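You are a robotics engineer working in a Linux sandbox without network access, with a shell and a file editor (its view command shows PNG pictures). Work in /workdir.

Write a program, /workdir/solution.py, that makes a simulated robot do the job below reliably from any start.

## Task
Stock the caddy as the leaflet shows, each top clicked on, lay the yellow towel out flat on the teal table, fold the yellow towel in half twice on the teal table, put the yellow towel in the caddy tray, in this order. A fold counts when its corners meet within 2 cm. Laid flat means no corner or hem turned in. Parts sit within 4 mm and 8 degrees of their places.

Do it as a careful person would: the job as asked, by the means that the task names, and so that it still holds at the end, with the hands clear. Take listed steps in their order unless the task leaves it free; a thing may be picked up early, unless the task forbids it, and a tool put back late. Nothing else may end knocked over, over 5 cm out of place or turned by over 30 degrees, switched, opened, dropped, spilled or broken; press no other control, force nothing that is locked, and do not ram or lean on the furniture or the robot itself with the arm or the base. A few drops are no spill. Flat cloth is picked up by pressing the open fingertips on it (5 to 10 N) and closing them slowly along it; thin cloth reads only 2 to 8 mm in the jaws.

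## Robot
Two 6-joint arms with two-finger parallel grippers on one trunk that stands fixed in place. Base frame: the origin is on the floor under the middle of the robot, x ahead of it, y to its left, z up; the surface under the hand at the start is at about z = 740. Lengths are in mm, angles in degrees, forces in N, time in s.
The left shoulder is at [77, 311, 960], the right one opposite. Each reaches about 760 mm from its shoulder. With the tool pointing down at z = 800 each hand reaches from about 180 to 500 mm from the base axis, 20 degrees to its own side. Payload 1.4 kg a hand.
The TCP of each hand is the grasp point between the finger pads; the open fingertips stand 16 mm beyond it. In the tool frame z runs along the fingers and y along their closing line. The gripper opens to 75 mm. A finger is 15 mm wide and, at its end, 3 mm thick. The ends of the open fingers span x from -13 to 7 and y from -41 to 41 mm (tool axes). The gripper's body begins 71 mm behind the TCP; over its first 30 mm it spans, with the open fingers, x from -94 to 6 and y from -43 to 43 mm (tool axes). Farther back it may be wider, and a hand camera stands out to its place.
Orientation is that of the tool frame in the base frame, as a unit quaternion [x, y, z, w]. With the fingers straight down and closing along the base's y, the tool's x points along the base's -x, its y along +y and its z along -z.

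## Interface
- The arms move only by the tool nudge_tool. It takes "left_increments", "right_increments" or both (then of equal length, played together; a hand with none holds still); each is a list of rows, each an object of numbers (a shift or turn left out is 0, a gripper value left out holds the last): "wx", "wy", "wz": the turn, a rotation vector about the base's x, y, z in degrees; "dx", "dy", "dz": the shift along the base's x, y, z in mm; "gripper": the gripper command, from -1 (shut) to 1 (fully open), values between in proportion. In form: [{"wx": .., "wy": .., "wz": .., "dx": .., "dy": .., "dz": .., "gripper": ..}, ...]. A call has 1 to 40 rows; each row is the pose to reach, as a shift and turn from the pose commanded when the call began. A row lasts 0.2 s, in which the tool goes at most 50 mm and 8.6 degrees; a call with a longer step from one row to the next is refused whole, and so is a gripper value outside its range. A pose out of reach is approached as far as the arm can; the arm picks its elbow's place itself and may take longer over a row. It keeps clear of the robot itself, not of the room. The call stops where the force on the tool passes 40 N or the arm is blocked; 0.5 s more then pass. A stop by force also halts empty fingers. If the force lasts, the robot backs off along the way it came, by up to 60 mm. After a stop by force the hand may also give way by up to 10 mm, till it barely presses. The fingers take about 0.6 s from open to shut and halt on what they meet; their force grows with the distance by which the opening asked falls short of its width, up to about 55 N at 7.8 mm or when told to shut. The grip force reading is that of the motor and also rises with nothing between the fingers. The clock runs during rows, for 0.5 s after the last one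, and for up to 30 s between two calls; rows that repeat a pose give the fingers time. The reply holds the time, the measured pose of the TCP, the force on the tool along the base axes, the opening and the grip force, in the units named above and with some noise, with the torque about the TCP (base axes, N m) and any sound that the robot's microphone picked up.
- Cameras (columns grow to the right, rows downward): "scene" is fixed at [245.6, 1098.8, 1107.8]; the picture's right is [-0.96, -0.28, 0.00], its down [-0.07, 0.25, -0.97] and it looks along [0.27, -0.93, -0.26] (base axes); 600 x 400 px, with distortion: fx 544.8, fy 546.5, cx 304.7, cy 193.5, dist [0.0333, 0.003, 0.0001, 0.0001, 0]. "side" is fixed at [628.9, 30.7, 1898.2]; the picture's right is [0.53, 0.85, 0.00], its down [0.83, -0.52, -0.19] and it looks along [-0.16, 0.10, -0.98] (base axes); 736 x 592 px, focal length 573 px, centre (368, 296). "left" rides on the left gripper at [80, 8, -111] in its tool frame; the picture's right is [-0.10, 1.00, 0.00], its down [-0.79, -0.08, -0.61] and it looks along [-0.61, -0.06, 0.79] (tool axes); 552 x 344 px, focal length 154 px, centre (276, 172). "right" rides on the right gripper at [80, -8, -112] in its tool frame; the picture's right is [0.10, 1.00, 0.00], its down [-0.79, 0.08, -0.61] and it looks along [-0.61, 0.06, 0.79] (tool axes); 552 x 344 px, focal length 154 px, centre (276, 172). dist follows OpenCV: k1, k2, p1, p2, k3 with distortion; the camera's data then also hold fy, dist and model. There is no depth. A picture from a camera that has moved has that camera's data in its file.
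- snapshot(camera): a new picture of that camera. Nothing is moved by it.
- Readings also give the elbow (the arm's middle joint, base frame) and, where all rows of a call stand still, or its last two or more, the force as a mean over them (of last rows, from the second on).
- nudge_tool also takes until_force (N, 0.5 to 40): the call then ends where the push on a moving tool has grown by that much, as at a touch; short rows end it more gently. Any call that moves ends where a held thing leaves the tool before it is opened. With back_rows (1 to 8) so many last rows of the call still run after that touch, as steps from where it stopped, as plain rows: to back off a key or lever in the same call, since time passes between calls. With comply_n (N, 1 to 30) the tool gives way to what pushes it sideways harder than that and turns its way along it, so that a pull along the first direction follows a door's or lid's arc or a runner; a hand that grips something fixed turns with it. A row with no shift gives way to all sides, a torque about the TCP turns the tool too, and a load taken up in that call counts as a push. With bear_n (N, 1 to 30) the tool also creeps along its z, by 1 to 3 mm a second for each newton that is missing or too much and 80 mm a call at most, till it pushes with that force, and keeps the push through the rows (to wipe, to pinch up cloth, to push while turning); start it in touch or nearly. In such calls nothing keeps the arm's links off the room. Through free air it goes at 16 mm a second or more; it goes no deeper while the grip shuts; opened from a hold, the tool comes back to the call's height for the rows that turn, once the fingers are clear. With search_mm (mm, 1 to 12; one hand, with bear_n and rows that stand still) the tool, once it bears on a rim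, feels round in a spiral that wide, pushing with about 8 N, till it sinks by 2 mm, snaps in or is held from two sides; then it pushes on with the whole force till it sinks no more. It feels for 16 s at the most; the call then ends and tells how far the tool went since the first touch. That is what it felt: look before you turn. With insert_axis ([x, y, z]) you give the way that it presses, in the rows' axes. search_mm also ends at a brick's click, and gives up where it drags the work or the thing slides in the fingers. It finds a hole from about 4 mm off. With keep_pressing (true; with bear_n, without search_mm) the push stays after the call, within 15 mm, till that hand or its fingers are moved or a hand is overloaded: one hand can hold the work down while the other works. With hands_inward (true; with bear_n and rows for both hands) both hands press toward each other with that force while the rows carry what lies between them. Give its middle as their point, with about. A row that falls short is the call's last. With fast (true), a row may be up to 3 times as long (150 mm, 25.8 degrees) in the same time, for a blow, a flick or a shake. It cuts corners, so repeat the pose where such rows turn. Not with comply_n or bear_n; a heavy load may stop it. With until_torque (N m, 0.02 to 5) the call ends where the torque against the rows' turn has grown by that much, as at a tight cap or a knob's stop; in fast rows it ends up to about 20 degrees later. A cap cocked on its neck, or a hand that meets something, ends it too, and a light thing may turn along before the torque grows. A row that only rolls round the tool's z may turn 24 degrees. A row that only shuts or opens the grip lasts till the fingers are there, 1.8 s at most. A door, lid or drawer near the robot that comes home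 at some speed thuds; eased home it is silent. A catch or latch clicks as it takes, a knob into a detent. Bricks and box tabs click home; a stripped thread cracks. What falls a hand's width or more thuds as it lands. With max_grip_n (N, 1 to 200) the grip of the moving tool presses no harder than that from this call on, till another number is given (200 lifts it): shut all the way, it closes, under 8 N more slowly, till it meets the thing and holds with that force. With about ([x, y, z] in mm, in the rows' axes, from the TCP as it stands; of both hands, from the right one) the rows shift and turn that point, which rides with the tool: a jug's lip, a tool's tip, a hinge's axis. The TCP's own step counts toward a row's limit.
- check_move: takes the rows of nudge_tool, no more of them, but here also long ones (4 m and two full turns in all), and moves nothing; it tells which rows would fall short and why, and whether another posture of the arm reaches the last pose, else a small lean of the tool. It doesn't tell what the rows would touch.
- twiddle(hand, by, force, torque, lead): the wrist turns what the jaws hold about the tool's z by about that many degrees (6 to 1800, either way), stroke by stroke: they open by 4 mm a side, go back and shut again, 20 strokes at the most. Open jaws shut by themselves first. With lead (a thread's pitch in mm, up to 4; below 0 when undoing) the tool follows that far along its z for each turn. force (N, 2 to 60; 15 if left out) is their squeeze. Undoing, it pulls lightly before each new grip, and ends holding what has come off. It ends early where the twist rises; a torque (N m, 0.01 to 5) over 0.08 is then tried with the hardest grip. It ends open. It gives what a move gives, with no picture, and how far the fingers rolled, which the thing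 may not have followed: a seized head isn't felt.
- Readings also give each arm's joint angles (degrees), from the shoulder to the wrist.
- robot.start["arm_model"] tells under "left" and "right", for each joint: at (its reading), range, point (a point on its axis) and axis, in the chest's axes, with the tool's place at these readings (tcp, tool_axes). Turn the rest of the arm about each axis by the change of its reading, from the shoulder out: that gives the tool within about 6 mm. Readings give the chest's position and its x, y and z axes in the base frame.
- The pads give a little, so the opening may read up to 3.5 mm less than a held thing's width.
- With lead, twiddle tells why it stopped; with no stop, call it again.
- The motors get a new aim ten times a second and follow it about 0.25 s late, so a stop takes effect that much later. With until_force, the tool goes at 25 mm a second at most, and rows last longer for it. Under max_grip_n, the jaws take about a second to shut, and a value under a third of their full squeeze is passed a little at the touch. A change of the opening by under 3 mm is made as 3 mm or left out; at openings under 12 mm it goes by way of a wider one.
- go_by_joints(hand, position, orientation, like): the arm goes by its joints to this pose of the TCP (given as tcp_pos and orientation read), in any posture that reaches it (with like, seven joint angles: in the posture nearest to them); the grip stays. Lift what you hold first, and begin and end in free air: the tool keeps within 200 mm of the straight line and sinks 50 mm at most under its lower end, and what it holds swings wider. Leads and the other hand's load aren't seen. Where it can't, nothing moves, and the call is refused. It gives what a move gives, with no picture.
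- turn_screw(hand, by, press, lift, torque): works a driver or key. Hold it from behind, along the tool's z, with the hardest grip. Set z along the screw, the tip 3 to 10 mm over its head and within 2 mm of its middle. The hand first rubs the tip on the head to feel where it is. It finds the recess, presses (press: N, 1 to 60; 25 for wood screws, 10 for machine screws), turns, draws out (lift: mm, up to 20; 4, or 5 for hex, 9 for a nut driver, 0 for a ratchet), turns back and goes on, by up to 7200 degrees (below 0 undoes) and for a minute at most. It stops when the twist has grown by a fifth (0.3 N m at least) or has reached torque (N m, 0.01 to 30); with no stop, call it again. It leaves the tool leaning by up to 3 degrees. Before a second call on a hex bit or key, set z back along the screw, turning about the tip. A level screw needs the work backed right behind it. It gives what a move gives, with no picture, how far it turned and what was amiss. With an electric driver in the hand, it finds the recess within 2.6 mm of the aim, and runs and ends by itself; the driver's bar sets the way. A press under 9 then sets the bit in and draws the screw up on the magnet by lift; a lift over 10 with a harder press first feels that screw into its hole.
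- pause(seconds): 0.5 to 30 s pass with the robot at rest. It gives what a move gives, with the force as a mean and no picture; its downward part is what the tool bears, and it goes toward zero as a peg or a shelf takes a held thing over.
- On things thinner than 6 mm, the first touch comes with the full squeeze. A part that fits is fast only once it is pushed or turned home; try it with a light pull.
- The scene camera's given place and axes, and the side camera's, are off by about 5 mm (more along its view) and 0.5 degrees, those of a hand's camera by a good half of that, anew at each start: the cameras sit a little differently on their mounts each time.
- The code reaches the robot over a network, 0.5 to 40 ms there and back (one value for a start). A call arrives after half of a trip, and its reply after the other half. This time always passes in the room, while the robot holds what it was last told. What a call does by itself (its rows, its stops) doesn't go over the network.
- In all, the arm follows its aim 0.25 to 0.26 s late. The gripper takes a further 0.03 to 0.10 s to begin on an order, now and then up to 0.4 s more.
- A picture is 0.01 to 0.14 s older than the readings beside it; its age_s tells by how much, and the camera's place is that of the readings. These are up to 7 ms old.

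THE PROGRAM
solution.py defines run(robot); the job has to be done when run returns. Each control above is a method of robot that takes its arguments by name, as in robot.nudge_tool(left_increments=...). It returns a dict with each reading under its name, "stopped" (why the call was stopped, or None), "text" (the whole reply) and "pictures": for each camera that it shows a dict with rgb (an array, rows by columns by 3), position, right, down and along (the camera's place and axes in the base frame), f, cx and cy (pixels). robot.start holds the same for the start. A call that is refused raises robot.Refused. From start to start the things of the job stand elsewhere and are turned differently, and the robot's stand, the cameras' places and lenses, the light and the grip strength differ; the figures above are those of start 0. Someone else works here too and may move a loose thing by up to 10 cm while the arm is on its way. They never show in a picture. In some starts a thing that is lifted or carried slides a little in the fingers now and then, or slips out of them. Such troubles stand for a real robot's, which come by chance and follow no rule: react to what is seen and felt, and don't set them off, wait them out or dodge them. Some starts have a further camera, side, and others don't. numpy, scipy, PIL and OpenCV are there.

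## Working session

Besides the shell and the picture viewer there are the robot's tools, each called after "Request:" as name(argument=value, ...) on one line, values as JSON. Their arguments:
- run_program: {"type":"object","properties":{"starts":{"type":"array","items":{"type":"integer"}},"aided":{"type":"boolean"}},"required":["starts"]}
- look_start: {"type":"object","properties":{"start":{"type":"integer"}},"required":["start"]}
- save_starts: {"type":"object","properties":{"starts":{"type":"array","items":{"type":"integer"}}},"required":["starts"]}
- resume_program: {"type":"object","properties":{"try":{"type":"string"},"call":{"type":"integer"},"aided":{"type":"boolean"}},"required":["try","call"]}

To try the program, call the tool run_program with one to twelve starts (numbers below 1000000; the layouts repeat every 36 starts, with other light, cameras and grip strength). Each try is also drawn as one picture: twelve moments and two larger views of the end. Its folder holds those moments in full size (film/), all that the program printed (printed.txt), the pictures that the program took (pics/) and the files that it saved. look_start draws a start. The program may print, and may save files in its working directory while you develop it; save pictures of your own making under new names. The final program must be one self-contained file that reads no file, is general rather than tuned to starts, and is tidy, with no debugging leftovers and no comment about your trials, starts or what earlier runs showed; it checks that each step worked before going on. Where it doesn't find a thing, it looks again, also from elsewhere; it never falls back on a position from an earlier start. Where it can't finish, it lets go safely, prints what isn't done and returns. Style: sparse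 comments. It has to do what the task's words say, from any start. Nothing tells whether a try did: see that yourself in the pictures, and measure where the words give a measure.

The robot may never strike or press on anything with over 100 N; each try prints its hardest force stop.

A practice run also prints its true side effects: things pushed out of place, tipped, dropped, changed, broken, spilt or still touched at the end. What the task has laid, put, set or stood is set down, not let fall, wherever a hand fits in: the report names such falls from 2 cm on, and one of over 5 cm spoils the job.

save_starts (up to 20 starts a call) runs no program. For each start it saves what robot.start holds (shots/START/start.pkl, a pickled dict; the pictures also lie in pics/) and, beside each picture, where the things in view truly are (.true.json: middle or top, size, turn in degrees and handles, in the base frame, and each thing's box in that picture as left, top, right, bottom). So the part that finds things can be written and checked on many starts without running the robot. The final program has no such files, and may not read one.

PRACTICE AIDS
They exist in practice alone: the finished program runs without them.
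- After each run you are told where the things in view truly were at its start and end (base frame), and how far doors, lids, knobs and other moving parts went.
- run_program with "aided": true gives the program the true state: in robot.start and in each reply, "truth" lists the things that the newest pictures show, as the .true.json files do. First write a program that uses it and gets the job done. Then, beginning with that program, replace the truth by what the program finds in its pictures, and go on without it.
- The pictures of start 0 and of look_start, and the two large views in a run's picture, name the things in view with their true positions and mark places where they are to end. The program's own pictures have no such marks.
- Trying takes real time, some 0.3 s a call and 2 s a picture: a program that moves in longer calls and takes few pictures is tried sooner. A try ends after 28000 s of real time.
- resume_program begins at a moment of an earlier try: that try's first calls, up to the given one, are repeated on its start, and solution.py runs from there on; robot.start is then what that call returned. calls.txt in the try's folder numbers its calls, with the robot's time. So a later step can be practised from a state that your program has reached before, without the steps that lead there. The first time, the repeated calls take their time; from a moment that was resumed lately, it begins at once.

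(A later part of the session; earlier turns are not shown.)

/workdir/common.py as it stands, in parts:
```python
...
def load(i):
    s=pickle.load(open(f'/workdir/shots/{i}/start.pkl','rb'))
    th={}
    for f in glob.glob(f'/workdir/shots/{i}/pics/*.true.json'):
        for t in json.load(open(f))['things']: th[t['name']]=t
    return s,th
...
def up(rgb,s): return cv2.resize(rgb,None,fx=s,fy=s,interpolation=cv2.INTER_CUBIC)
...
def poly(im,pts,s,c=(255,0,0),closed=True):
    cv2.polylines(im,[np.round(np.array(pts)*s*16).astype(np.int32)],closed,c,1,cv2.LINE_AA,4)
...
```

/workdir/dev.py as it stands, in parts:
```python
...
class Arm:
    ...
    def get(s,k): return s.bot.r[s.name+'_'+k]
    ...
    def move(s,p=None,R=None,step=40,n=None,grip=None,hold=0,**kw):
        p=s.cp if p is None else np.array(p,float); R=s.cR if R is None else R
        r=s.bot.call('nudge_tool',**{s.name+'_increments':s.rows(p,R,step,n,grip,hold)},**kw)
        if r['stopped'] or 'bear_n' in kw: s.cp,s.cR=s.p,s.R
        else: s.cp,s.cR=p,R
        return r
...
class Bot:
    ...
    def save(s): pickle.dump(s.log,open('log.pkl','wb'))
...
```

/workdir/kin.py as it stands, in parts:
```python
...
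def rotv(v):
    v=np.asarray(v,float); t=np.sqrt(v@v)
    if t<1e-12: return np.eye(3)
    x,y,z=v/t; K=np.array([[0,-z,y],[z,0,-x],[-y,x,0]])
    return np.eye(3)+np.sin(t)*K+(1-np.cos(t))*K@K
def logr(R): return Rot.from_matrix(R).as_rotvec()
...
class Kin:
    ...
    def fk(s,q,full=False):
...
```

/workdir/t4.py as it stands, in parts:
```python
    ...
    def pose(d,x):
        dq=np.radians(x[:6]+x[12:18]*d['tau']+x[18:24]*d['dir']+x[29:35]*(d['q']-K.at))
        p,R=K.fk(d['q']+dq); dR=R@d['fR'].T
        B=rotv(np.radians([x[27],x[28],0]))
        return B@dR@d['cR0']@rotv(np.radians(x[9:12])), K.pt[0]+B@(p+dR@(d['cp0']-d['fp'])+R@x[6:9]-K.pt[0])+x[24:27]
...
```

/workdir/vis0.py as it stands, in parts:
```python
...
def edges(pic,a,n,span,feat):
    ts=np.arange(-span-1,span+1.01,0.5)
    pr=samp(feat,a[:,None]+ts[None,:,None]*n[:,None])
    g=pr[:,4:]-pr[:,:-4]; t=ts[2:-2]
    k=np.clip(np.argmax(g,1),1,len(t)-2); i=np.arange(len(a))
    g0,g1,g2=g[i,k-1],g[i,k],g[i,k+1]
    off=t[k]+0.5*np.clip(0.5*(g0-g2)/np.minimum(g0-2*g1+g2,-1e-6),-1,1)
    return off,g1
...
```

```bash
cd /workdir; python3 - <<'E'
from common import *
from kin import *
np.set_printoptions(precision=2,suppress=True,linewidth=200)
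out=pickle.load(open('calib.pkl','rb'))
for (st,arm),(D,m,th) in out.items():
    K=Kin(m,np.array([0,0,960.])); M=[]
    for d in D:
        p,R=K.fk(d['q']); M.append(np.r_[(d['cp0']-p)@R,np.degrees(logr(R.T@d['cR0'])),(d['p']-p)])
    M=np.array(M); print(st,arm,M.mean(0),M.std(0))
s,_=load(6)
for i in (6,10):
  s,_=load(i)
  for a in ('left','right'):
    K=Kin(s['arm_model'][a],np.array([0,0,960.])); print(i,a,K.fk(np.radians([0,50,90,50,90,0]))[0],K.fk(np.radians([0,50,90,50,90,0]),True)[2].round(1).tolist())
E
python3 - <<'E'
import pickle,numpy as np
rec=pickle.load(open('/workdir/runs/006_start1/rec.pkl','rb'))
np.set_printoptions(precision=1,suppress=True,linewidth=200)
for r in rec:
    if r['tag'] in('press','above','until','after'): print(r['tag'],r['cp'],r['p'],r['f'],r['stopped'])
E
```

```text
6 left [  79.59    7.6  -111.28  -28.49  -31.35   91.76    0.08   -0.03    0.07] [0.2  0.3  0.16 0.05 0.04 0.05 0.22 0.17 0.19]
6 right [  81.61   -7.8  -112.02  -30.56  -27.76   81.08    0.02    0.02    0.  ] [0.2  0.38 0.33 0.04 0.06 0.05 0.23 0.19 0.16]
10 left [  80.24    7.62 -111.29  -28.46  -31.33   91.76    0.11    0.05   -0.15] [0.29 0.28 0.19 0.06 0.03 0.04 0.22 0.21 0.24]
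10 right [  80.01   -6.52 -111.76  -30.6   -27.69   81.09   -0.01   -0.01   -0.01] [0.29 0.19 0.35 0.04 0.06 0.05 0.22 0.16 0.33]
6 left [400.56 300.03 751.56] [[60.0, 300.0, 919.1], [80.0, 300.0, 960.0], [282.2, 300.0, 1129.7], [485.6, 299.9, 980.6], [511.6, 300.0, 900.8], [466.7, 300.0, 872.9]]
6 right [ 400.56 -299.99  751.59] [[60.0, -300.0, 919.1], [80.0, -299.9, 960.0], [282.2, -299.9, 1129.7], [485.6, -299.9, 980.6], [511.7, -300.0, 900.8], [466.7, -299.9, 872.9]]
10 left [400.6  299.97 751.69] [[60.0, 300.0, 919.1], [80.0, 300.0, 960.0], [282.2, 300.0, 1129.7], [485.6, 299.9, 980.6], [511.7, 300.0, 900.9], [466.8, 300.0, 873.1]]
10 right [ 400.63 -299.99  751.63] [[60.0, -300.0, 919.1], [80.1, -300.0, 960.0], [282.2, -300.0, 1129.7], [485.6, -300.0, 980.6], [511.7, -300.0, 900.8], [466.7, -300.0, 873.0]]
above [290. 340. 785.] [291.  339.6 786.6] [0.1 0.3 1.3] None
press [290. 340. 775.] [291.  340.  776.3] [ 0.4 -0.3  1.2] None
press [290. 340. 768.] [291.1 340.2 769.5] [-0.1 -0.3  1.6] None
press [290. 340. 761.] [290.6 340.3 763.6] [-0.6 -0.1  3.2] None
press [290. 340. 754.] [290.8 340.3 762.8] [-1.9 -0.7  9.9] None
press [290. 340. 747.] [290.9 340.  762.2] [-3.9 -0.5 16.9] None
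press [290. 340. 740.] [291.  340.  761.6] [-3.5 -0.4 23.9] None
press [290. 340. 730.] [290.6 340.6 760.5] [-2.3 -0.7 32.1] None
press [286.1 339.2 763.2] [286.1 339.2 763.2] [-2.3 -0.7 32.1] stopped in row 3 (left hand): the force on the tool passed its limit at 41 N (the readings are from after the stop); the commanded pose is now the measured one
press [290. 340. 730.] [283.2 338.9 758.8] [ 0.5  0.2 35.5] None
press [290. 340. 740.] [286.4 339.2 761.3] [ 2.2  0.4 27.5] None
press [290. 340. 754.] [286.4 339.2 762.4] [ 2.9  0.5 13.3] None
press [290. 340. 768.] [287.3 339.6 763.7] [ 3.5  0.3 -0.5] None
press [290. 340. 785.] [291.4 340.3 778.3] [ 0.6 -0.  -2. ] None
above [360. 305. 785.] [364.  305.3 782.1] [0.9 0.4 1.3] None
press [360. 305. 775.] [364.2 305.4 771.4] [-0.3  0.1  1.9] None
press [360. 305. 768.] [363.8 305.3 767.2] [-1.1  0.3  4.9] None
press [360. 305. 761.] [363.9 305.3 766.6] [-4.   0.1 13.6] None
press [360. 305. 754.] [363.7 305.4 765.8] [-8.7  0.3 22.2] None
press [360. 305. 747.] [363.8 305.2 765. ] [-10.    0.1  29.7] None
press [359.5 305.  766.7] [359.5 305.  766.7] [-14.1  -1.9  37.1] stopped in row 4 (left hand): the force on the tool passed its limit at 40 N (the readings are from after the stop); the commanded pose is now the measured one
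press [354.  305.1 766.9] [354.  305.1 766.9] [-14.1  -1.9  37.1] stopped in row 3 (left hand): the force on the tool passed its limit at 51 N (the readings are from after the stop); the commanded pose is now the measured one
press [350.7 305.1 767.5] [350.7 305.1 767.5] [-14.1  -1.9  37.1] stopped in row 3 (left hand): the force on the tool passed its limit at 62 N (the readings are from after the stop); the commanded pose is now the measured one
press [355.9 304.9 767.3] [355.9 304.9 767.3] [-14.1  -1.9  37.1] stopped in row 3 (left hand): the force on the tool passed its limit at 51 N (the readings are from after the stop); the commanded pose is now the measured one
press [360. 305. 740.] [360.1 305.5 761.6] [-11.7  -0.8  34.5] None
press [360. 305. 754.] [362.4 305.9 765.8] [-4.  -1.2 20.2] None
press [360. 305. 768.] [362.4 305.8 767. ] [ 1.4 -0.5  3.5] None
press [360. 305. 785.] [363.2 305.9 780. ] [ 0.8 -0.4 -1.6] None
until [365.2 305.9 767.7] [365.2 305.9 767.7] [ 0.8 -0.4 -1.6] stopped in row 14 (left hand): the force on the tool changed by as much as was asked; the commanded pose now lies on the row's line, as far along as the tool got
after [365.2 305.9 827.7] [362.2 305.3 824.9] [-0.6  0.5 -2.2] None
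```

```bash
cd /workdir; cat > t12.py <<'E'
from vis0 import *
np.set_printoptions(precision=1,suppress=True,linewidth=200)
Rm=rotv(np.radians([-28.46,-31.33,91.76]))@rotv(np.radians([0.17,0.1,-0.34])); pm=np.array([80.24,7.62,-111.29])+[6.75,-0.2,-3.76]
def back(px,ax,val):
    d=Rm@np.r_[(np.array(px)-[276,172])/153.9,1]; return pm+d*(val-pm[ax])/d[ax]
for s,inner,outer in((-1,[(237,160),(240.5,168),(241,185),(240,247)],[(237,160),(224,179),(182,220),(176,230),(206,266)]),(1,[(315,153.5),(313.3,160),(315,182),(322,226)],[(315,153.5),(329,170),(370,204),(388,233),(367,267)])):
    print('inner',[back(p,1,s*37.5) for p in inner]); print('outer',[back(p,0,5) for p in outer])
log=pickle.load(open('runs/004_start10/log.pkl','rb'))
m=np.array([e['pic']['rgb'] for e in log if e['cam']=='left']).astype(np.float32).mean(0)
im=up((255*(m/200).clip(0,1)**0.6).astype(np.uint8),5)
def pj(X): c=(np.array(X,float)-pm)@Rm; return np.array([276,172])+153.9*c[:,:2]/c[:,2:]
for s in(-1,1):
    w=37.5
    poly(im,pj([(4,s*w,16),(-8,s*w,16),(-22,s*w,-4),(-40,s*w,-24),(-62,s*w,-39),(-92,s*w,-50),(-92,s*w,-58),(6,s*w,-58)]),5)
poly(im,pj([(0,-43,-71),(0,43,-71),(-94,43,-71),(-94,-43,-71)]),5,(0,255,0))
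save('v/a.png',im[130*5:310*5,140*5:420*5])
E
python3 t12.py
```

```text
inner [array([  9.8, -37.5,   9.1]), array([ -2.1, -37.5,  12.3]), array([-14.3, -37.5,  -0.1]), array([-47.2, -37.5, -46.6])]
outer [array([  5. , -40.3,  16.8]), array([  5. , -45.8, -12.6]), array([  5. , -63.3, -53.2]), array([  5. , -63.5, -60.5]), array([  5. , -35.9, -82.2])]
inner [array([ 8. , 37.5, 12.8]), array([-2.9, 37.5, 18.2]), array([-20.5,  37.5,   3.9]), array([-40.2,  37.5, -34.2])]
outer [array([ 5. , 38.6, 17.7]), array([  5. ,  44.8, -10.5]), array([  5. ,  60.6, -48.9]), array([  5. ,  60.6, -69.1]), array([  5. ,  42.2, -85.2])]
```

View /workdir/v/a.png

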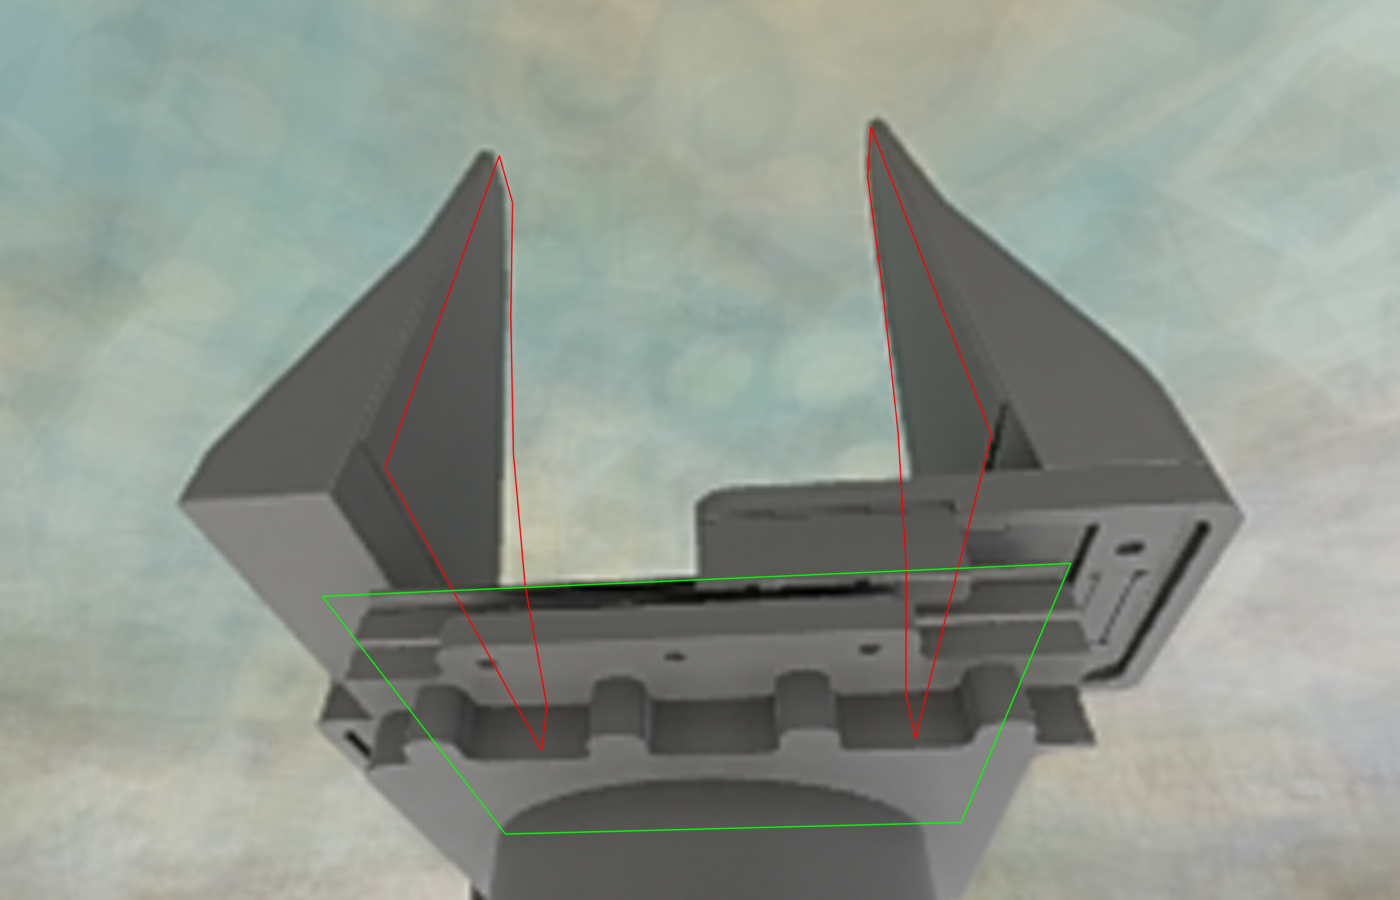

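```bash
mkdir -p /workdir/src && cd /workdir/src && cat > a_base.py <<'E'
"""Stock the caddy, lay the towel flat, fold it twice and put it in the tray.

The hand cameras first calibrate both arms against the caddy and the table. All places are
in that calibrated frame (mm), with the table's top at z = TABLE.
"""
import cv2
import numpy as np

TABLE = 740.0
TIP = 16.0
OPEN = 75.0
UP = np.array([0.0, 0.0, 1.0])
DOWN = np.diag([-1.0, 1.0, -1.0])
norm = np.linalg.norm


class Failure(Exception):
    pass


def turn(vector):
    return cv2.Rodrigues(np.asarray(vector, float))[0]


def turn_of(rotation):
    return cv2.Rodrigues(np.ascontiguousarray(rotation))[0].ravel()


def unit(vector):
    return vector / (norm(vector, axis=-1, keepdims=True) + 1e-12)


def heading(degrees):
    return np.array([np.cos(np.radians(degrees)), np.sin(np.radians(degrees))])


def bearing(vector):
    return float(np.degrees(np.arctan2(vector[1], vector[0])))


def wrap(degrees, period=360.0):
    return (degrees + period / 2) % period - period / 2


def at_height(xy, height):
    return np.array([xy[0], xy[1], TABLE + height])


def attitude(yaw, tilt=0.0, lean=0.0):
    """The tool with its back toward yaw, its fingers swung that way by tilt and leftward by lean."""
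    yaw, tilt, lean = np.radians([yaw, tilt, lean])
    return turn([0, 0, yaw]) @ turn([0, -tilt, 0]) @ turn([lean, 0, 0]) @ DOWN


def rings(profile, count=40):
    angles = np.linspace(0, 2 * np.pi, count, endpoint=False)
    return np.vstack([np.c_[r * np.cos(angles), r * np.sin(angles), np.full(count, z)] for r, z in profile])


def line(a, b, count, margin=0.0):
    return np.asarray(a, float) + np.linspace(margin, 1 - margin, count)[:, None] * np.subtract(b, a)


class Model:
    """An arm's kinematics, with the errors of its joint readings, its camera mount and its base."""

    JOINTS = [0, 1, 3, 4, 5, 6]
    # Joint offsets, mount shift, mount turn, base shift, base tilt, sag of four joints per N m.
    MEAN = np.r_[np.zeros(16), np.radians([-0.4, 0.04, 0.0, 0.35, 0.6])]
    SPREAD = np.r_[np.radians([0.6, 1, 1, 3, 3, 3]), 4, 3.5, 4, np.radians([0.35] * 3), 12, 6, 6,
                   np.radians([0.5, 0.6, 0.04, 0.04, 0.3, 0.4])]
    PLAY = np.radians([0.1, 0.05, 0.05, 0.07, 0.07, 0.07])
    MASSES = np.array([1.4, 1.0, 0.4, 0.4, 0.9])
    STIFFNESS = np.array([78.0, 78.0, 78.0, 11.0, 10.0, 10.0])

    def __init__(self, start, side):
        told, chest = start["arm_model"][side], np.array(start["chest position"]).round()
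        self.zero = np.radians(told["at"])[self.JOINTS]
        self.limits = np.radians(told["range"])[self.JOINTS] + np.radians([2, -2])
        self.points = np.array(told["point"])[self.JOINTS] + chest
        self.axes = unit(np.array(told["axis"])[self.JOINTS])
        self.tcp = np.array(told["tcp"]) + chest
        self.frame = turn(turn_of(np.array(told["tool_axes"]).T))
        self.base = self.points[0]
        picture = start["pictures"][side]
        p, R = self.chain(np.radians(start[side + "_joint angles"])[self.JOINTS])[:2]
        self.mount = (picture["position"] - p) @ R
        self.mount_axes = R.T @ turn(turn_of(np.column_stack([picture[k] for k in ("right", "down", "along")])))
        self.errors = self.MEAN.copy()
        self.fingers = None

    def chain(self, q):
        R, t, points, axes = np.eye(3), np.zeros(3), [], []
        for point, axis, angle in zip(self.points, self.axes, q - self.zero):
            points.append(R @ point + t)
            axes.append(R @ axis)
            step = turn(axis * angle)
            t, R = t + R @ (point - step @ point), R @ step
        return R @ self.tcp + t, R @ self.frame, np.array(points), np.array(axes)

    def load(self, q):
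        p, R, points, axes = self.chain(q)
        centres = np.vstack([(points[1:4] + points[2:5]) / 2, points[5], p + R @ [-35, 0, -100]])
        arms = [self.MASSES[j - 1:] @ (centres[j - 1:] - points[j]) for j in range(1, 5)]
        return 9.81e-3 * (np.cross(arms, -UP) * axes[1:5]).sum(1)

    def offsets(self, q):
        return self.errors[:6] + np.r_[0, self.errors[17:] * self.load(q), 0]

    def tool(self, q):
        p, R = self.chain(q + self.offsets(q))[:2]
        tilt = turn([*self.errors[15:17], 0])
        return self.base + self.errors[12:15] + tilt @ (p - self.base), tilt @ R

    def eye(self):
        """The camera's place and axes in the tool frame."""
        return self.mount + self.errors[6:9], turn(self.errors[9:12]) @ self.mount_axes

    def camera(self, q):
        """The camera's pose, and how its shift and turn follow from the errors."""
        (p, R), (shift, axes) = self.tool(q), self.eye()
        place = p + R @ shift
        read, frame, points, spins = self.chain(q + self.errors[:6])
        joints = np.r_[np.cross(spins, read + frame @ shift - points).T, spins.T]
        slope = np.zeros((6, len(self.errors)))
        slope[:, :6], slope[:, 17:] = joints, joints[:, 1:5] * self.load(q)
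        slope[:3, 6:9], slope[3:, 9:12], slope[:3, 12:15] = R, R, np.eye(3)
        slope[:, 15:17] = np.r_[np.cross(np.eye(3)[:2], place - self.base).T, np.eye(3)[:, :2]]
        return place, R @ axes, slope

    def joints(self, p, R):
        """The joint readings that bring the tool to this pose, and by how much they miss it."""
        tilt = turn([*self.errors[15:17], 0])
        p, R = self.base + tilt.T @ (p - self.base - self.errors[12:15]), tilt.T @ R
        radial = bearing(p - self.base)
        swing = np.degrees(np.arctan2(R[:2, 2] @ heading(radial), -R[2, 2]))
        q = np.radians([-radial, 50, 90, 50 - swing, 90, wrap(bearing(R[:, 1]) - 90 - radial)])
        low, high = self.limits.T + self.errors[:6]
        for _ in range(40):
            q = np.clip(q, low, high)
            got, frame, points, axes = self.chain(q)
            miss = np.r_[p - got, 200 * turn_of(R @ frame.T)]
            if norm(miss) < 0.05:
                break
            J = np.r_[np.cross(axes, got - points).T, 200 * axes.T]
            step = np.linalg.solve(J.T @ J + 25 * np.eye(6), J.T @ miss)
            q = q + step * min(1, 0.4 / (np.abs(step).max() + 1e-9))
        return q - self.offsets(q - self.errors[:6]), norm(miss)

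    def reaches(self, p, R, spare=6.0):
        outward = np.r_[heading(bearing(p - self.base)), 0]
        return self.joints(p + spare * outward, R)[1] < 0.5

    def command(self, p, R, force=None):
        """The pose to ask for, so that the soft joints rest at (p, R) and push with that force."""
        q = self.joints(p, R)[0]
        if force is not None:
            got, _, points, axes = self.chain(q)
            q = q + 1e-3 * np.cross(axes, got - points) @ force / self.STIFFNESS
        return self.chain(q)[:2]
E
cat > b_view.py <<'E'


def finger(side, opening):
    """The corners of a finger in the tool frame."""
    corners = [(5, 0, 17), (-8, 0, 17), (5, 3, 17), (-8, 3, 17), (5, 8, -11), (-22, 0, -4), (-40, 0, -24),
               (5, 25, -52), (5, 25, -69), (5, 0, -69), (-60, 0, -69), (5, 5, -85)]
    return (np.array(corners, float) + [0, opening / 2, 0]) * [1, side, 1]


HAND = np.array([(x, y, z) for x, z in ((5, -57), (5, -90), (-20, -125), (-90, -125), (-90, -71))
                 for y in (-45, 45)], float)


def sample(image, pixels):
    flat = np.asarray(pixels, np.float32).reshape(-1, 2) - 0.5
    padded = np.r_[flat, np.zeros((-len(flat) % 1024 + 1024, 2), np.float32)].reshape(-1, 1024, 2)
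    values = cv2.remap(image, padded, None, cv2.INTER_LINEAR, borderMode=cv2.BORDER_CONSTANT)
    return values.reshape((-1,) + image.shape[2:])[:len(flat)].reshape(pixels.shape[:-1] + image.shape[2:])


def blur(image, sigma):
    return cv2.GaussianBlur(np.asarray(image, np.float32), (0, 0), sigma)


def disc(radius):
    size = 2 * int(round(radius)) + 1
    return cv2.getStructuringElement(cv2.MORPH_ELLIPSE, (size, size))


def paint(mask, pixels, value, grow=0):
    hull = cv2.convexHull(np.clip(pixels, -2000, 2000).round().astype(np.int32))
    cv2.fillConvexPoly(mask, hull, value)
    if grow:
        cv2.polylines(mask, [hull], True, value, 2 * grow)


def find_edges(image, at, normals, span, weights=None):
    """The strongest colour step across each point (toward the given colour, if any), and its size."""
    steps = np.arange(-span - 1.5, span + 1.6, 0.5)
    profile = sample(image, at[:, None] + steps[:, None] * normals[:, None])
    jump, steps = profile[:, 4:] - profile[:, :-4], steps[2:-2]
    size = norm(jump, axis=2) / np.sqrt(3) if weights is None else jump @ weights
    best = np.argmax(size * np.exp(-0.25 * (steps / span) ** 2), axis=1)
    inner, rows = np.clip(best, 1, len(steps) - 2), np.arange(len(at))
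    before, peak, after = (size[rows, inner + k] for k in (-1, 0, 1))
    offset = steps[inner] + 0.25 * np.clip((before - after) / np.minimum(before - 2 * peak + after, -1e-6), -2, 2)
    return at + offset[:, None] * normals, np.where(best == inner, peak, 0)


class View:
    """A picture of a hand camera, with its pose and the edges that were matched in it."""

    TEAL = np.array([-0.31, -0.02])

    def __init__(self, model, q, opening, picture):
        self.model, self.q, self.opening = model, q, opening
        self.focal, self.centre = picture["f"], np.array([picture["cx"], picture["cy"]])
        self.rgb = picture["rgb"].astype(np.float32)
        self.play, self.marks = np.zeros(6), []
        self.place()
        self.mask_hand()
        self.classify()

    def place(self):
        p, R, self.slope = self.model.camera(self.q)
        self.p, self.R = p + self.play[:3], turn(self.play[3:]) @ R
        joints = self.slope[:, :6] * self.model.PLAY
        self.slack = joints @ joints.T + np.diag([0.3] * 3 + [5e-4] * 3) ** 2

    def forget(self):
        self.rgb = self.clear = self.red = self.blue = self.light = self.teal = self.wood = self.yellow = None

    def pixels(self, seen):
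        return self.centre + self.focal * seen[..., :2] / np.maximum(seen[..., 2:], 1)

    def project(self, points):
        return self.pixels((points - self.p) @ self.R)

    def project_tool(self, points):
        shift, axes = self.model.eye()
        return self.pixels((points - shift) @ axes)

    def tool(self):
        shift, axes = self.model.eye()
        R = self.R @ axes.T
        return self.p - R @ shift, R

    def gradient(self, points, normals):
        """How far each point's image moves along its normal per mm that the point moves."""
        seen = (points - self.p) @ self.R
        across = np.c_[normals, -(normals * seen[:, :2]).sum(1) / seen[:, 2]]
        return self.focal / seen[:, 2:] * across @ self.R.T

    def mask_hand(self):
        mask = np.zeros(self.rgb.shape[:2], np.uint8)
        mask[3:-3, 3:-3] = 1
        for corners in (finger(-1, self.opening), finger(1, self.opening), HAND):
            paint(mask, self.project_tool(corners), 0, 10 if self.model.fingers is None else 2)
        self.clear = mask.astype(np.float32)

    def classify(self):
        """Colours as log ratios to green, with the cast taken out by the table's own colour."""
        logs = np.log(blur(self.rgb, 0.7) + 4)
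        red, blue, light = logs[..., 0] - logs[..., 1], logs[..., 2] - logs[..., 1], logs[..., 1]
        table = (red < -0.15) & (np.abs(blue) < 0.2) & (light > 3.8) & (self.clear > 0)
        cast, level = np.zeros(2), np.log(110)
        if table.sum() > 2000:
            cast, level = [np.median(red[table]), np.median(blue[table])] - self.TEAL, np.percentile(light[table], 70)
        self.red, self.blue, self.light = red - np.float32(cast[0]), blue - np.float32(cast[1]), light - np.float32(level)
        self.teal = ((self.red < -0.16) & (np.abs(self.blue) < 0.2)).astype(np.float32)
        self.yellow = ((self.blue < -0.7) & (self.red > -0.1) & (self.red < 0.45)).astype(np.float32)
        self.wood = ((self.red > 0.15) & (self.blue < -0.2) & (self.yellow == 0)).astype(np.float32)

    def sees(self, points):
        return (sample(self.clear, self.project(points)) > 0.9) & ((points - self.p) @ self.R[:, 2] > 20)

    def across(self, points, tangents):
        at = self.project(points)
        along = unit(self.project(points + 0.5 * tangents) - at)
        return at, np.c_[-along[:, 1], along[:, 0]]

    def read(self, image, points):
        """An image's values at points of the room, and whether the points are in sight."""
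        pixels = self.project(points)
        return sample(image, pixels), sample(self.clear, pixels) * ((points - self.p) @ self.R[:, 2] > 20)


class Grid:
    """A patch of the table, rows along x and columns along y."""

    def __init__(self, low, high, step):
        self.low, self.step = np.array(low, float), step
        x, y = (np.arange(a, b, step) for a, b in zip(low, high))
        self.xy = np.stack(np.meshgrid(x, y, indexing="ij"), axis=-1).astype(np.float32)

    def points(self, height):
        return np.dstack([self.xy, np.full(self.xy.shape[:2], TABLE + height, np.float32)])

    def average(self, views, pick, height, doubt=0.2):
        """The mean of what the views show on a level plane, and how much of it they see."""
        points, total, weight = self.points(height), 0.0, 0.0
        for view in views:
            values, seen = view.read(pick(view), points)
            offset = view.p - points
            seen = (seen * (300 / norm(offset, axis=2)) ** 2 * np.clip(unit(offset)[..., 2], 0, 1)).astype(np.float32)
            total, weight = total + values * (seen if values.ndim == 2 else seen[..., None]), weight + seen
        share = weight + doubt + 1e-6
        return total / (share if total.ndim == 2 else share[..., None]), weight / share

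    def best(self, score):
        cell = np.unravel_index(np.argmax(score), score.shape)
        return self.xy[cell].astype(float), float(score[cell])

    def cells(self, xy):
        return ((np.asarray(xy) - self.low) / self.step)[..., ::-1]


def fit_fingers(views):
    """Finds the open fingers in the mean of the views: the fingertips' middle in the camera's frame."""
    view, image = views[0], np.mean([view.rgb for view in views], axis=0)
    inner = np.array([(-8, 0, 15), (-22, 0, -4), (-40, 0, -24)], float)
    outer = np.array([(5, 3, 15), (5, 7.8, -11), (5, 23.5, -48)], float)
    points, tangents = [], []
    for side in (-1, 1):
        for edge, way in ((inner, 1), (outer, -1)):
            edge = (edge + [0, view.opening / 2, 0]) * [1, side, 1]
            for a, b in zip(edge, edge[1:]):
                points.append(line(a, b, 10, 0.1))
                tangents.append(np.tile(unit(b - a) * side * way, (10, 1)))
    shift, axes = view.model.eye()
    points, tangents = (np.vstack(points) - shift) @ axes, np.vstack(tangents) @ axes
    along = unit(view.pixels(points + tangents) - view.pixels(points))
    normals, moved = np.c_[-along[:, 1], along[:, 0]], np.zeros(3)
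    for span in (14, 10, 6, 4, 3, 2, 2):
        seen = points + moved
        at = view.pixels(seen)
        found, size = find_edges(image, at, normals, span, np.array([0, 0.5, 0.5]))
        miss = ((found - at) * normals).sum(1)
        J = view.focal / seen[:, 2:] * np.c_[normals, -(normals * seen[:, :2]).sum(1) / seen[:, 2]]
        weight = (size > 5) / (1 + (miss / (0.4 * span)) ** 2)
        moved = moved + np.linalg.solve(J.T @ (J * weight[:, None]) + 0.02 * np.eye(3), J.T @ (weight * miss))
    if np.mean((size > 5) & (np.abs(miss) < 1)) > 0.6:
        view.model.fingers = (np.zeros(3) - shift) @ axes + moved
E
cat > c_scene.py <<'E'


TOWARD_TEAL = np.array([-1.0, 0.5, 0.5])


class Landmark:
    """Something at rest on the table, with a place (x, y, yaw) that the pictures refine."""

    SPREAD = np.array([40.0, 40.0, 1e-4])
    TRUST = 1.0

    def __init__(self, xy, yaw=0.0):
        self.pose = np.array([xy[0], xy[1], yaw], float)
        self.first = self.pose.copy()

    @property
    def xy(self):
        return self.pose[:2].copy()

    def world(self, local):
        return np.asarray(local, float) @ turn([0, 0, self.pose[2]]).T + at_height(self.pose, 0)

    def local(self, points):
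        return (points - at_height(self.pose, 0)) @ turn([0, 0, self.pose[2]])

    def border(self, view):
        """Points, tangents and trust along the thing's border with the teal top."""
        return np.zeros((0, 3)), np.zeros((0, 3)), np.zeros(0)

    def match(self, view, span):
        """Model points in sight, their normals, the edges found there and the trust in each."""
        points, tangents, trust = self.border(view)
        seen = view.sees(points)
        points, trust, (at, normals) = points[seen], trust[seen], view.across(points[seen], tangents[seen])
        found, size = find_edges(view.rgb, at, normals, span, TOWARD_TEAL)
        good = (size > 8) & (sample(view.teal, found + 2.5 * normals) > 0.5)
        good &= sample(view.clear, found - 3 * normals) > 0.9
        return points, normals, found, trust * good * self.accepts(view, found - 2 * normals)

    def accepts(self, view, inside):
        return sample(view.teal, inside) < 0.5


class TableEdge(Landmark):
    def __init__(self, xy, outward, length):
        super().__init__(xy)
        self.outward, self.length = np.array([*outward, 0.0]), length

    def border(self, view):
        along = np.cross(self.outward, UP)
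        points = self.world(line(-along * self.length / 2, along * self.length / 2, int(self.length / 20)))
        above = (self.world(np.zeros(3)) - view.p) @ self.outward > 15
        points = points[above & (norm(points - view.p, axis=1) < 750)]
        return points, np.tile(along, (len(points), 1)), np.full(len(points), 0.5)


class Caddy(Landmark):
    SPREAD = np.array([40.0, 40.0, np.radians(3)])
    HALF = np.array([113.0, 148.0])
    WALL, BLOCK, FLOOR = 30.0, 25.5, 8.0
    TRAY = (0, 35, FLOOR)
    WELLS = {"bottle": (72, -113, 21.2), "applicator": (0, -113, 25.2), "tin": (-72, -113, 27.2)}

    def __init__(self, xy, yaw=0.0):
        super().__init__(xy, yaw)
        self.filled = set()

    def well(self, name):
        return self.world([*self.WELLS[name][:2], self.BLOCK])

    def border(self, view):
        (x, y), eye, pieces = self.HALF, self.local(view.p)[:2], []
        for a, b, top in (((x, y), (-x, y), self.WALL), ((-x, y), (-x, -72), self.WALL),
                          ((-x, -84), (-x, -y), self.BLOCK), ((-x, -y), (x, -y), self.BLOCK),
                          ((x, -y), (x, -84), self.BLOCK), ((x, -72), (x, y), self.WALL)):
            along, count = unit(np.subtract(b, a)), int(norm(np.subtract(b, a)) / 10)
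            height = 0.0 if (eye - a) @ [along[1], -along[0]] > 0 else top
            pieces.append((line((*a, height), (*b, height), count, 0.04), np.tile([*along, 0], (count, 1)),
                           np.full(count, 1.0 if height else 0.3)))
        points, tangents, trust = (np.concatenate(column) for column in zip(*pieces))
        return self.world(points), tangents @ turn([0, 0, self.pose[2]]).T, trust

    def accepts(self, view, inside):
        return sample(view.wood, inside) > 0.5

    def match(self, view, span):
        matches = [super().match(view, span)]
        for name, (_, _, radius) in self.WELLS.items():
            if span <= 3 and name not in self.filled and norm(self.well(name) - view.p) < 420:
                rim = rings([(radius, 0)], 24)
                rim = rim[view.sees(rim + self.well(name))]
                at, normals = view.across(rim + self.well(name), np.cross(UP, rim) / radius)
                found, size = find_edges(view.rgb, at, normals, span, np.full(3, 1 / 3))
                good = (size > 8) & (sample(view.wood, found + 2 * normals) > 0.5)
                matches.append((rim + self.well(name), normals, found, 1.0 * good))
        return tuple(np.concatenate(column) for column in zip(*matches))

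    @classmethod
    def search(cls, views, yaws=(0,)):
        grid = Grid((120, -400), (800, 800), 4)
        wood, teal = (grid.average(views, pick, 22)[0] for pick in (lambda v: v.wood, lambda v: v.teal))
        patch, found = Grid((-200, -200), (201, 201), grid.step).xy, []
        for yaw in yaws:
            beyond = (np.abs(patch @ np.array([heading(yaw), heading(yaw + 90)]).T) - cls.HALF).max(2)
            inside, ring = np.float32(beyond < 0), np.float32((beyond >= 0) & (beyond < 30))
            score = (cv2.filter2D(wood - teal, -1, inside, borderType=cv2.BORDER_CONSTANT)
                     + cv2.filter2D(teal - wood, -1, ring, borderType=cv2.BORDER_CONSTANT)) / inside.sum()
            found.append((*grid.best(score), yaw))
        xy, score, yaw = max(found, key=lambda item: item[1])
        return cls(xy, np.radians(yaw)) if score > 0.25 else None


def support(view, match, within=1.2):
    """How many of a match's points lie on an edge, and how many were in sight."""
    points, normals, found, trust = match
    miss = np.abs(((view.project(points) - found) * normals).sum(1))
    return int(((trust > 0) & (miss < within)).sum()), len(points)


def equations(view, points, normals, found, trust, scale=0.6):
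    miss = ((view.project(points) - found) * normals).sum(1)
    gradient = view.gradient(points, normals)
    by_camera = np.c_[-gradient, np.cross(gradient, points - view.p)]
    return miss, trust / (scale ** 2 + miss ** 2), gradient, by_camera


class Scene:
    """What is known of the table, kept in step with the arms' calibration by a bundle adjustment."""

    def __init__(self, models):
        self.models, self.views, self.kept = list(models), [], 0
        self.caddy, self.edges, self.parts = None, {}, {}
        self.leaflet, self.towel = None, None
        self.columns, self.covariance = {}, None
        self.random = np.random.default_rng(0)

    def landmarks(self):
        return [self.caddy, *self.edges.values(), *(part for part in self.parts.values() if part.resting)]

    def doubt(self, view):
        """The covariance of the view's pose against the caddy."""
        if self.caddy not in self.columns or view.model not in self.columns:
            spread = view.slope * view.model.SPREAD
            return spread @ spread.T + np.diag([20.0, 20.0, 0, 0, 0, 0]) ** 2 + view.slack
        J = np.zeros((6, len(self.covariance)))
        J[:, self.columns[view.model]] = view.slope
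        J[:2, self.columns[self.caddy]] = -np.eye(3)[:2]
        return J @ self.covariance @ J.T + view.slack

    def scatter(self, view, doubt):
        """Tries many poses for a view whose pose is still far off, and keeps the best."""
        points, tangents, _ = (np.concatenate(c) for c in zip(*(m.border(view) for m in self.landmarks())))
        seen = view.sees(points)
        if seen.sum() < 15:
            return
        normals, offsets = view.across(points[seen], tangents[seen])[1], points[seen] - view.p
        root, mean, spread = np.linalg.cholesky(doubt), np.zeros(6), 1.3 * np.eye(6)
        for sigma in (5, 4, 3, 2, 1.5, 1.2):
            teal, draws = blur(view.teal, sigma), mean + self.random.standard_normal((500, 6)) @ spread.T
            moves = draws @ root.T
            frames = np.array([turn(move[3:]) @ view.R for move in moves])
            at = view.pixels((offsets - moves[:, None, :3]) @ frames)
            score = (sample(teal, at + 1.5 * sigma * normals) - sample(teal, at - 1.5 * sigma * normals)).sum(1)
            elite = draws[np.argsort(0.3 * (draws ** 2).sum(1) - score)[:30]]
            mean, spread = elite.mean(0), np.linalg.cholesky(1.5 * np.cov(elite.T) + 1e-3 * np.eye(6))
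        view.play = root @ mean
        view.place()

    def register(self, view):
        """Finds the view's pose from the things in it, and leaves out those that aren't where they were."""
        doubt = 2 * self.doubt(view)
        blur_px = view.focal * np.sqrt(np.trace(doubt[3:, 3:]) + np.trace(doubt[:3, :3]) / 300 ** 2)
        if blur_px > 3.5:
            self.scatter(view, doubt)
        landmarks, firmness = self.landmarks(), np.linalg.inv(doubt)
        for span in (6, 4, 3, 3, 2, 2)[0 if blur_px > 3.5 else 2:]:
            matches = [landmark.match(view, span) for landmark in landmarks]
            joined = [np.concatenate(column) for column in zip(*matches)]
            for _ in range(2):
                miss, weight, _, J = equations(view, *joined, 0.3 * span)
                view.play = view.play - np.linalg.solve(J.T @ (J * weight[:, None]) + firmness,
                                                        J.T @ (weight * miss) + firmness @ view.play)
                view.place()
        view.marks = []
        for landmark, match in zip(landmarks, matches):
            self.mark(view, landmark, match)

    @staticmethod
    def mark(view, landmark, match):
        hits, count = support(view, match)
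        if hits >= max(6, 0.4 * count):
            good = match[3] > 0
            view.marks.append((landmark, landmark.local(match[0][good]), *(item[good] for item in match[1:])))

    def add(self, view):
        self.register(view)
        if view.marks:
            self.views.append(view)
            del self.views[self.kept:max(self.kept, len(self.views) - 30)]
            self.adjust()

    def adjust(self, rounds=2):
        landmarks = list({id(mark[0]): mark[0] for view in self.views for mark in view.marks}.values())
        blocks = ([(m, "errors", m.MEAN, np.diag(m.SPREAD ** -2.0)) for m in self.models]
                  + [(m, "pose", m.first, np.diag(m.SPREAD ** -2.0)) for m in landmarks]
                  + [(v, "play", np.zeros(6), np.linalg.inv(v.slack)) for v in self.views])
        ends = np.cumsum([len(block[2]) for block in blocks])
        columns = {block[0]: np.arange(end - len(block[2]), end) for block, end in zip(blocks, ends)}
        for _ in range(rounds):
            H, g = np.zeros((ends[-1], ends[-1])), np.zeros(ends[-1])

            def include(where, J, weight, miss):
                H[np.ix_(where, where)] += J.T @ (J * weight[:, None])
                g[where] += J.T @ (weight * miss)

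            for owner, name, mean, firmness in blocks:
                H[np.ix_(columns[owner], columns[owner])] += firmness
                g[columns[owner]] += firmness @ (getattr(owner, name) - mean)
            for model in self.models:
                if model.fingers is not None:
                    shift, axes = model.eye()
                    J = axes.T @ np.c_[-np.eye(3), np.cross(np.eye(3), shift).T]
                    include(columns[model][6:12], J, np.array([4.0, 4.0, 1.0]), -shift @ axes - model.fingers)
            for view in self.views:
                for landmark, local, normals, found, trust in view.marks:
                    points = landmark.world(local)
                    miss, weight, gradient, J = equations(view, points, normals, found, trust)
                    spin = (gradient * np.cross(UP, points - at_height(landmark.pose, 0))).sum(1)
                    include(np.r_[columns[view.model], columns[landmark], columns[view]],
                            np.c_[J @ view.slope, gradient[:, :2], spin, J], weight, miss)
            scale = np.diag(H) ** -0.5
            covariance = scale[:, None] * np.linalg.inv(H * np.outer(scale, scale)) * scale
            step = covariance @ g
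            for owner, name, _, _ in blocks:
                setattr(owner, name, getattr(owner, name) - step[columns[owner]])
            for view in self.views:
                view.place()
        self.columns, self.covariance = columns, covariance

    def find_table(self, views):
        """The near and the side edges of the teal top."""
        grid = Grid((40, -1100), (1000, 1100), 3)
        teal, seen = grid.average(views, lambda view: view.teal, 0, 0.02)

        def rise(axis, sign, part):
            other = (seen - teal)[part]
            inner, outer = np.roll(teal[part], -4 * sign, axis), np.roll(other, 4 * sign, axis)
            score = blur((inner * outer).sum(1 - axis)[:, None], 1.5)[12:-12, 0]
            return grid.low[axis] + grid.step * (12 + np.argmax(score)), score.max() * grid.step

        near, length = rise(0, 1, np.s_[:120, :])
        if length > 120:
            self.edges["near"] = TableEdge((near, self.caddy.xy[1] - 300), (-1, 0), 1300)
        for name, sign in (("right", 1), ("left", -1)):
            y, length = rise(1, sign, np.s_[:, :])
            if length > 150 and abs(y - self.caddy.xy[1]) > 250 and name not in self.edges:
                self.edges[name] = TableEdge((near + 330, y), (0, -sign), 600)
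E
cd /workdir; cat > build.py <<'E'
import sys,glob,re
def text(final=False,tail=None):
    s=''.join(open(f).read() for f in sorted(glob.glob('/workdir/src/[a-y]_*.py')))
    if final: return ''.join(l for l in s.splitlines(True) if '#dev' not in l)
    return s+open('/workdir/src/z_dev.py').read()+(open(tail).read() if tail else '')
if __name__=='__main__':
    a=sys.argv[1:]
    open('/workdir/solution.py','w').write(text('final' in a,a[0] if a and a[0]!='final' else None))
E
cat > src/z_dev.py <<'E'


import os, pickle, time, traceback
DEV = {'t0': time.time(), 'log': None, 'n': 0, 'time': 0}
cv2.setNumThreads(1)
np.set_printoptions(precision=1, suppress=True, linewidth=200)


def note(*words):
    text = ' '.join('%.2f' % w if isinstance(w, (float, np.floating)) else str(w) for w in words)
    print('[%d %.0fs %.0fr]' % (DEV['n'], DEV['time'], time.time() - DEV['t0']), text, file=DEV['log'], flush=True)


def keep(name, rgb):
    if DEV['log'] or DEV.get('dir'):
        cv2.imwrite(os.path.join(DEV.get('dir', '.'), '%04d_%s.png' % (DEV['n'], name)), np.clip(rgb, 0, 255).astype(np.uint8)[..., ::-1])


class Recorder:
    def __init__(self, robot):
        self.robot, self.start, self.Refused = robot, robot.start, robot.Refused
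        self.file = open('calls.pkl', 'wb'); DEV['log'] = open('notes.txt', 'w'); self.put('start', {}, robot.start)

    def put(self, name, args, reply):
        r = dict(reply)
        if 'truth' in r: DEV['truth'] = {t['name']: t for t in r['truth']}
        DEV['time'] = r.get('time', DEV['time'])
        r['pictures'] = {k: dict(p, rgb=cv2.imencode('.png', p['rgb'])[1]) for k, p in r.get('pictures', {}).items()}
        pickle.dump((name, args, r), self.file); self.file.flush()

    def __getattr__(self, name):
        def call(**args):
            DEV['n'] += 1
            try: reply = getattr(self.robot, name)(**args)
            except self.Refused as e:
                self.put(name, args, {'refused': str(e)}); note('REFUSED', e); raise
            self.put(name, args, reply)
            return reply
        return call


_run = globals().get('run')


def run(robot):
    robot = Recorder(robot)
    try: globals().get('trial', _run)(robot)
    except Exception:
        note(traceback.format_exc()); print(traceback.format_exc()[-300:])
E
cat > off.py <<'E'
import os; os.environ['OMP_NUM_THREADS']='1'; os.environ['OPENBLAS_NUM_THREADS']='1'
import build,types,pickle,sys,numpy as np,cv2
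def module(tail=None):
    m=types.ModuleType('sol'); t=build.text(tail=tail); open('/tmp/sol_off.py','w').write(t); exec(compile(t,'/tmp/sol_off.py','exec'),m.__dict__); return m
def calls(run):
    out=[]
    with open(f'/workdir/runs/{run}/calls.pkl','rb') as f:
        while True:
            try: out.append(pickle.load(f))
            except Exception: break
    return out
def decode(r):
    r=dict(r); r['pictures']={k:dict(p,rgb=cv2.imdecode(p['rgb'],1)) for k,p in r.get('pictures',{}).items()}; return r
class End(BaseException): pass
class Replay:
    class Refused(Exception): pass
    def __init__(s,run,m,stop=None):
        s.c=calls(run); s.m=m; s.start=decode(s.c[0][2]); s.i=0; s.stop=stop or len(s.c); m.DEV['n']=0; s.see(s.start)
    def see(s,r):
        if 'truth' in r: s.m.DEV['truth']={t['name']:t for t in r['truth']}
        s.m.DEV['time']=r.get('time',s.m.DEV['time'])
    def __getattr__(s,name):
        def call(**a):
            s.i+=1; s.m.DEV['n']=s.i
            if s.i>=min(s.stop+1,len(s.c)): raise End('end')
            n,aa,r=s.c[s.i]
            if n!=name or aa.get('camera')!=a.get('camera'): raise End(f'diverged at {s.i}: {n} vs {name}')
            if 'refused' in r: raise s.Refused(r['refused'])
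            s.see(r); return decode(r)
        return call
E
cat > t13.py <<'E'
from off import *; from common import load
m=module(); res={'left':[],'right':[]}
for i in range(36):
    s,_=load(i)
    for a in res:
        M=m.Model(s,a); v=m.View(M,np.radians(s[a+'_joint angles'])[M.JOINTS],s[a+'_grip_width'],s['pictures'][a]); m.fit_fingers([v])
        if M.fingers is not None: res[a].append(-(M.mount_axes@M.fingers)-M.mount)
        if i in(6,10): print(i,a,res[a][-1] if M.fingers is not None else None)
for a in res: r=np.array(res[a]); print(a,len(r),r.mean(0),r.std(0))
E
python3 t13.py
```

```text
6 left [-0.8  3.8 -0.7]
6 right [-4.6 -1.7  3.1]
10 left [ 5.4  0.3 -1.1]
10 right [-0.4 -3.2  1.4]
left 36 [-1.3  0.2  3. ] [2.7 1.9 2.9]
right 36 [-0.9  0.5  3.1] [3.1 1.9 3. ]
```

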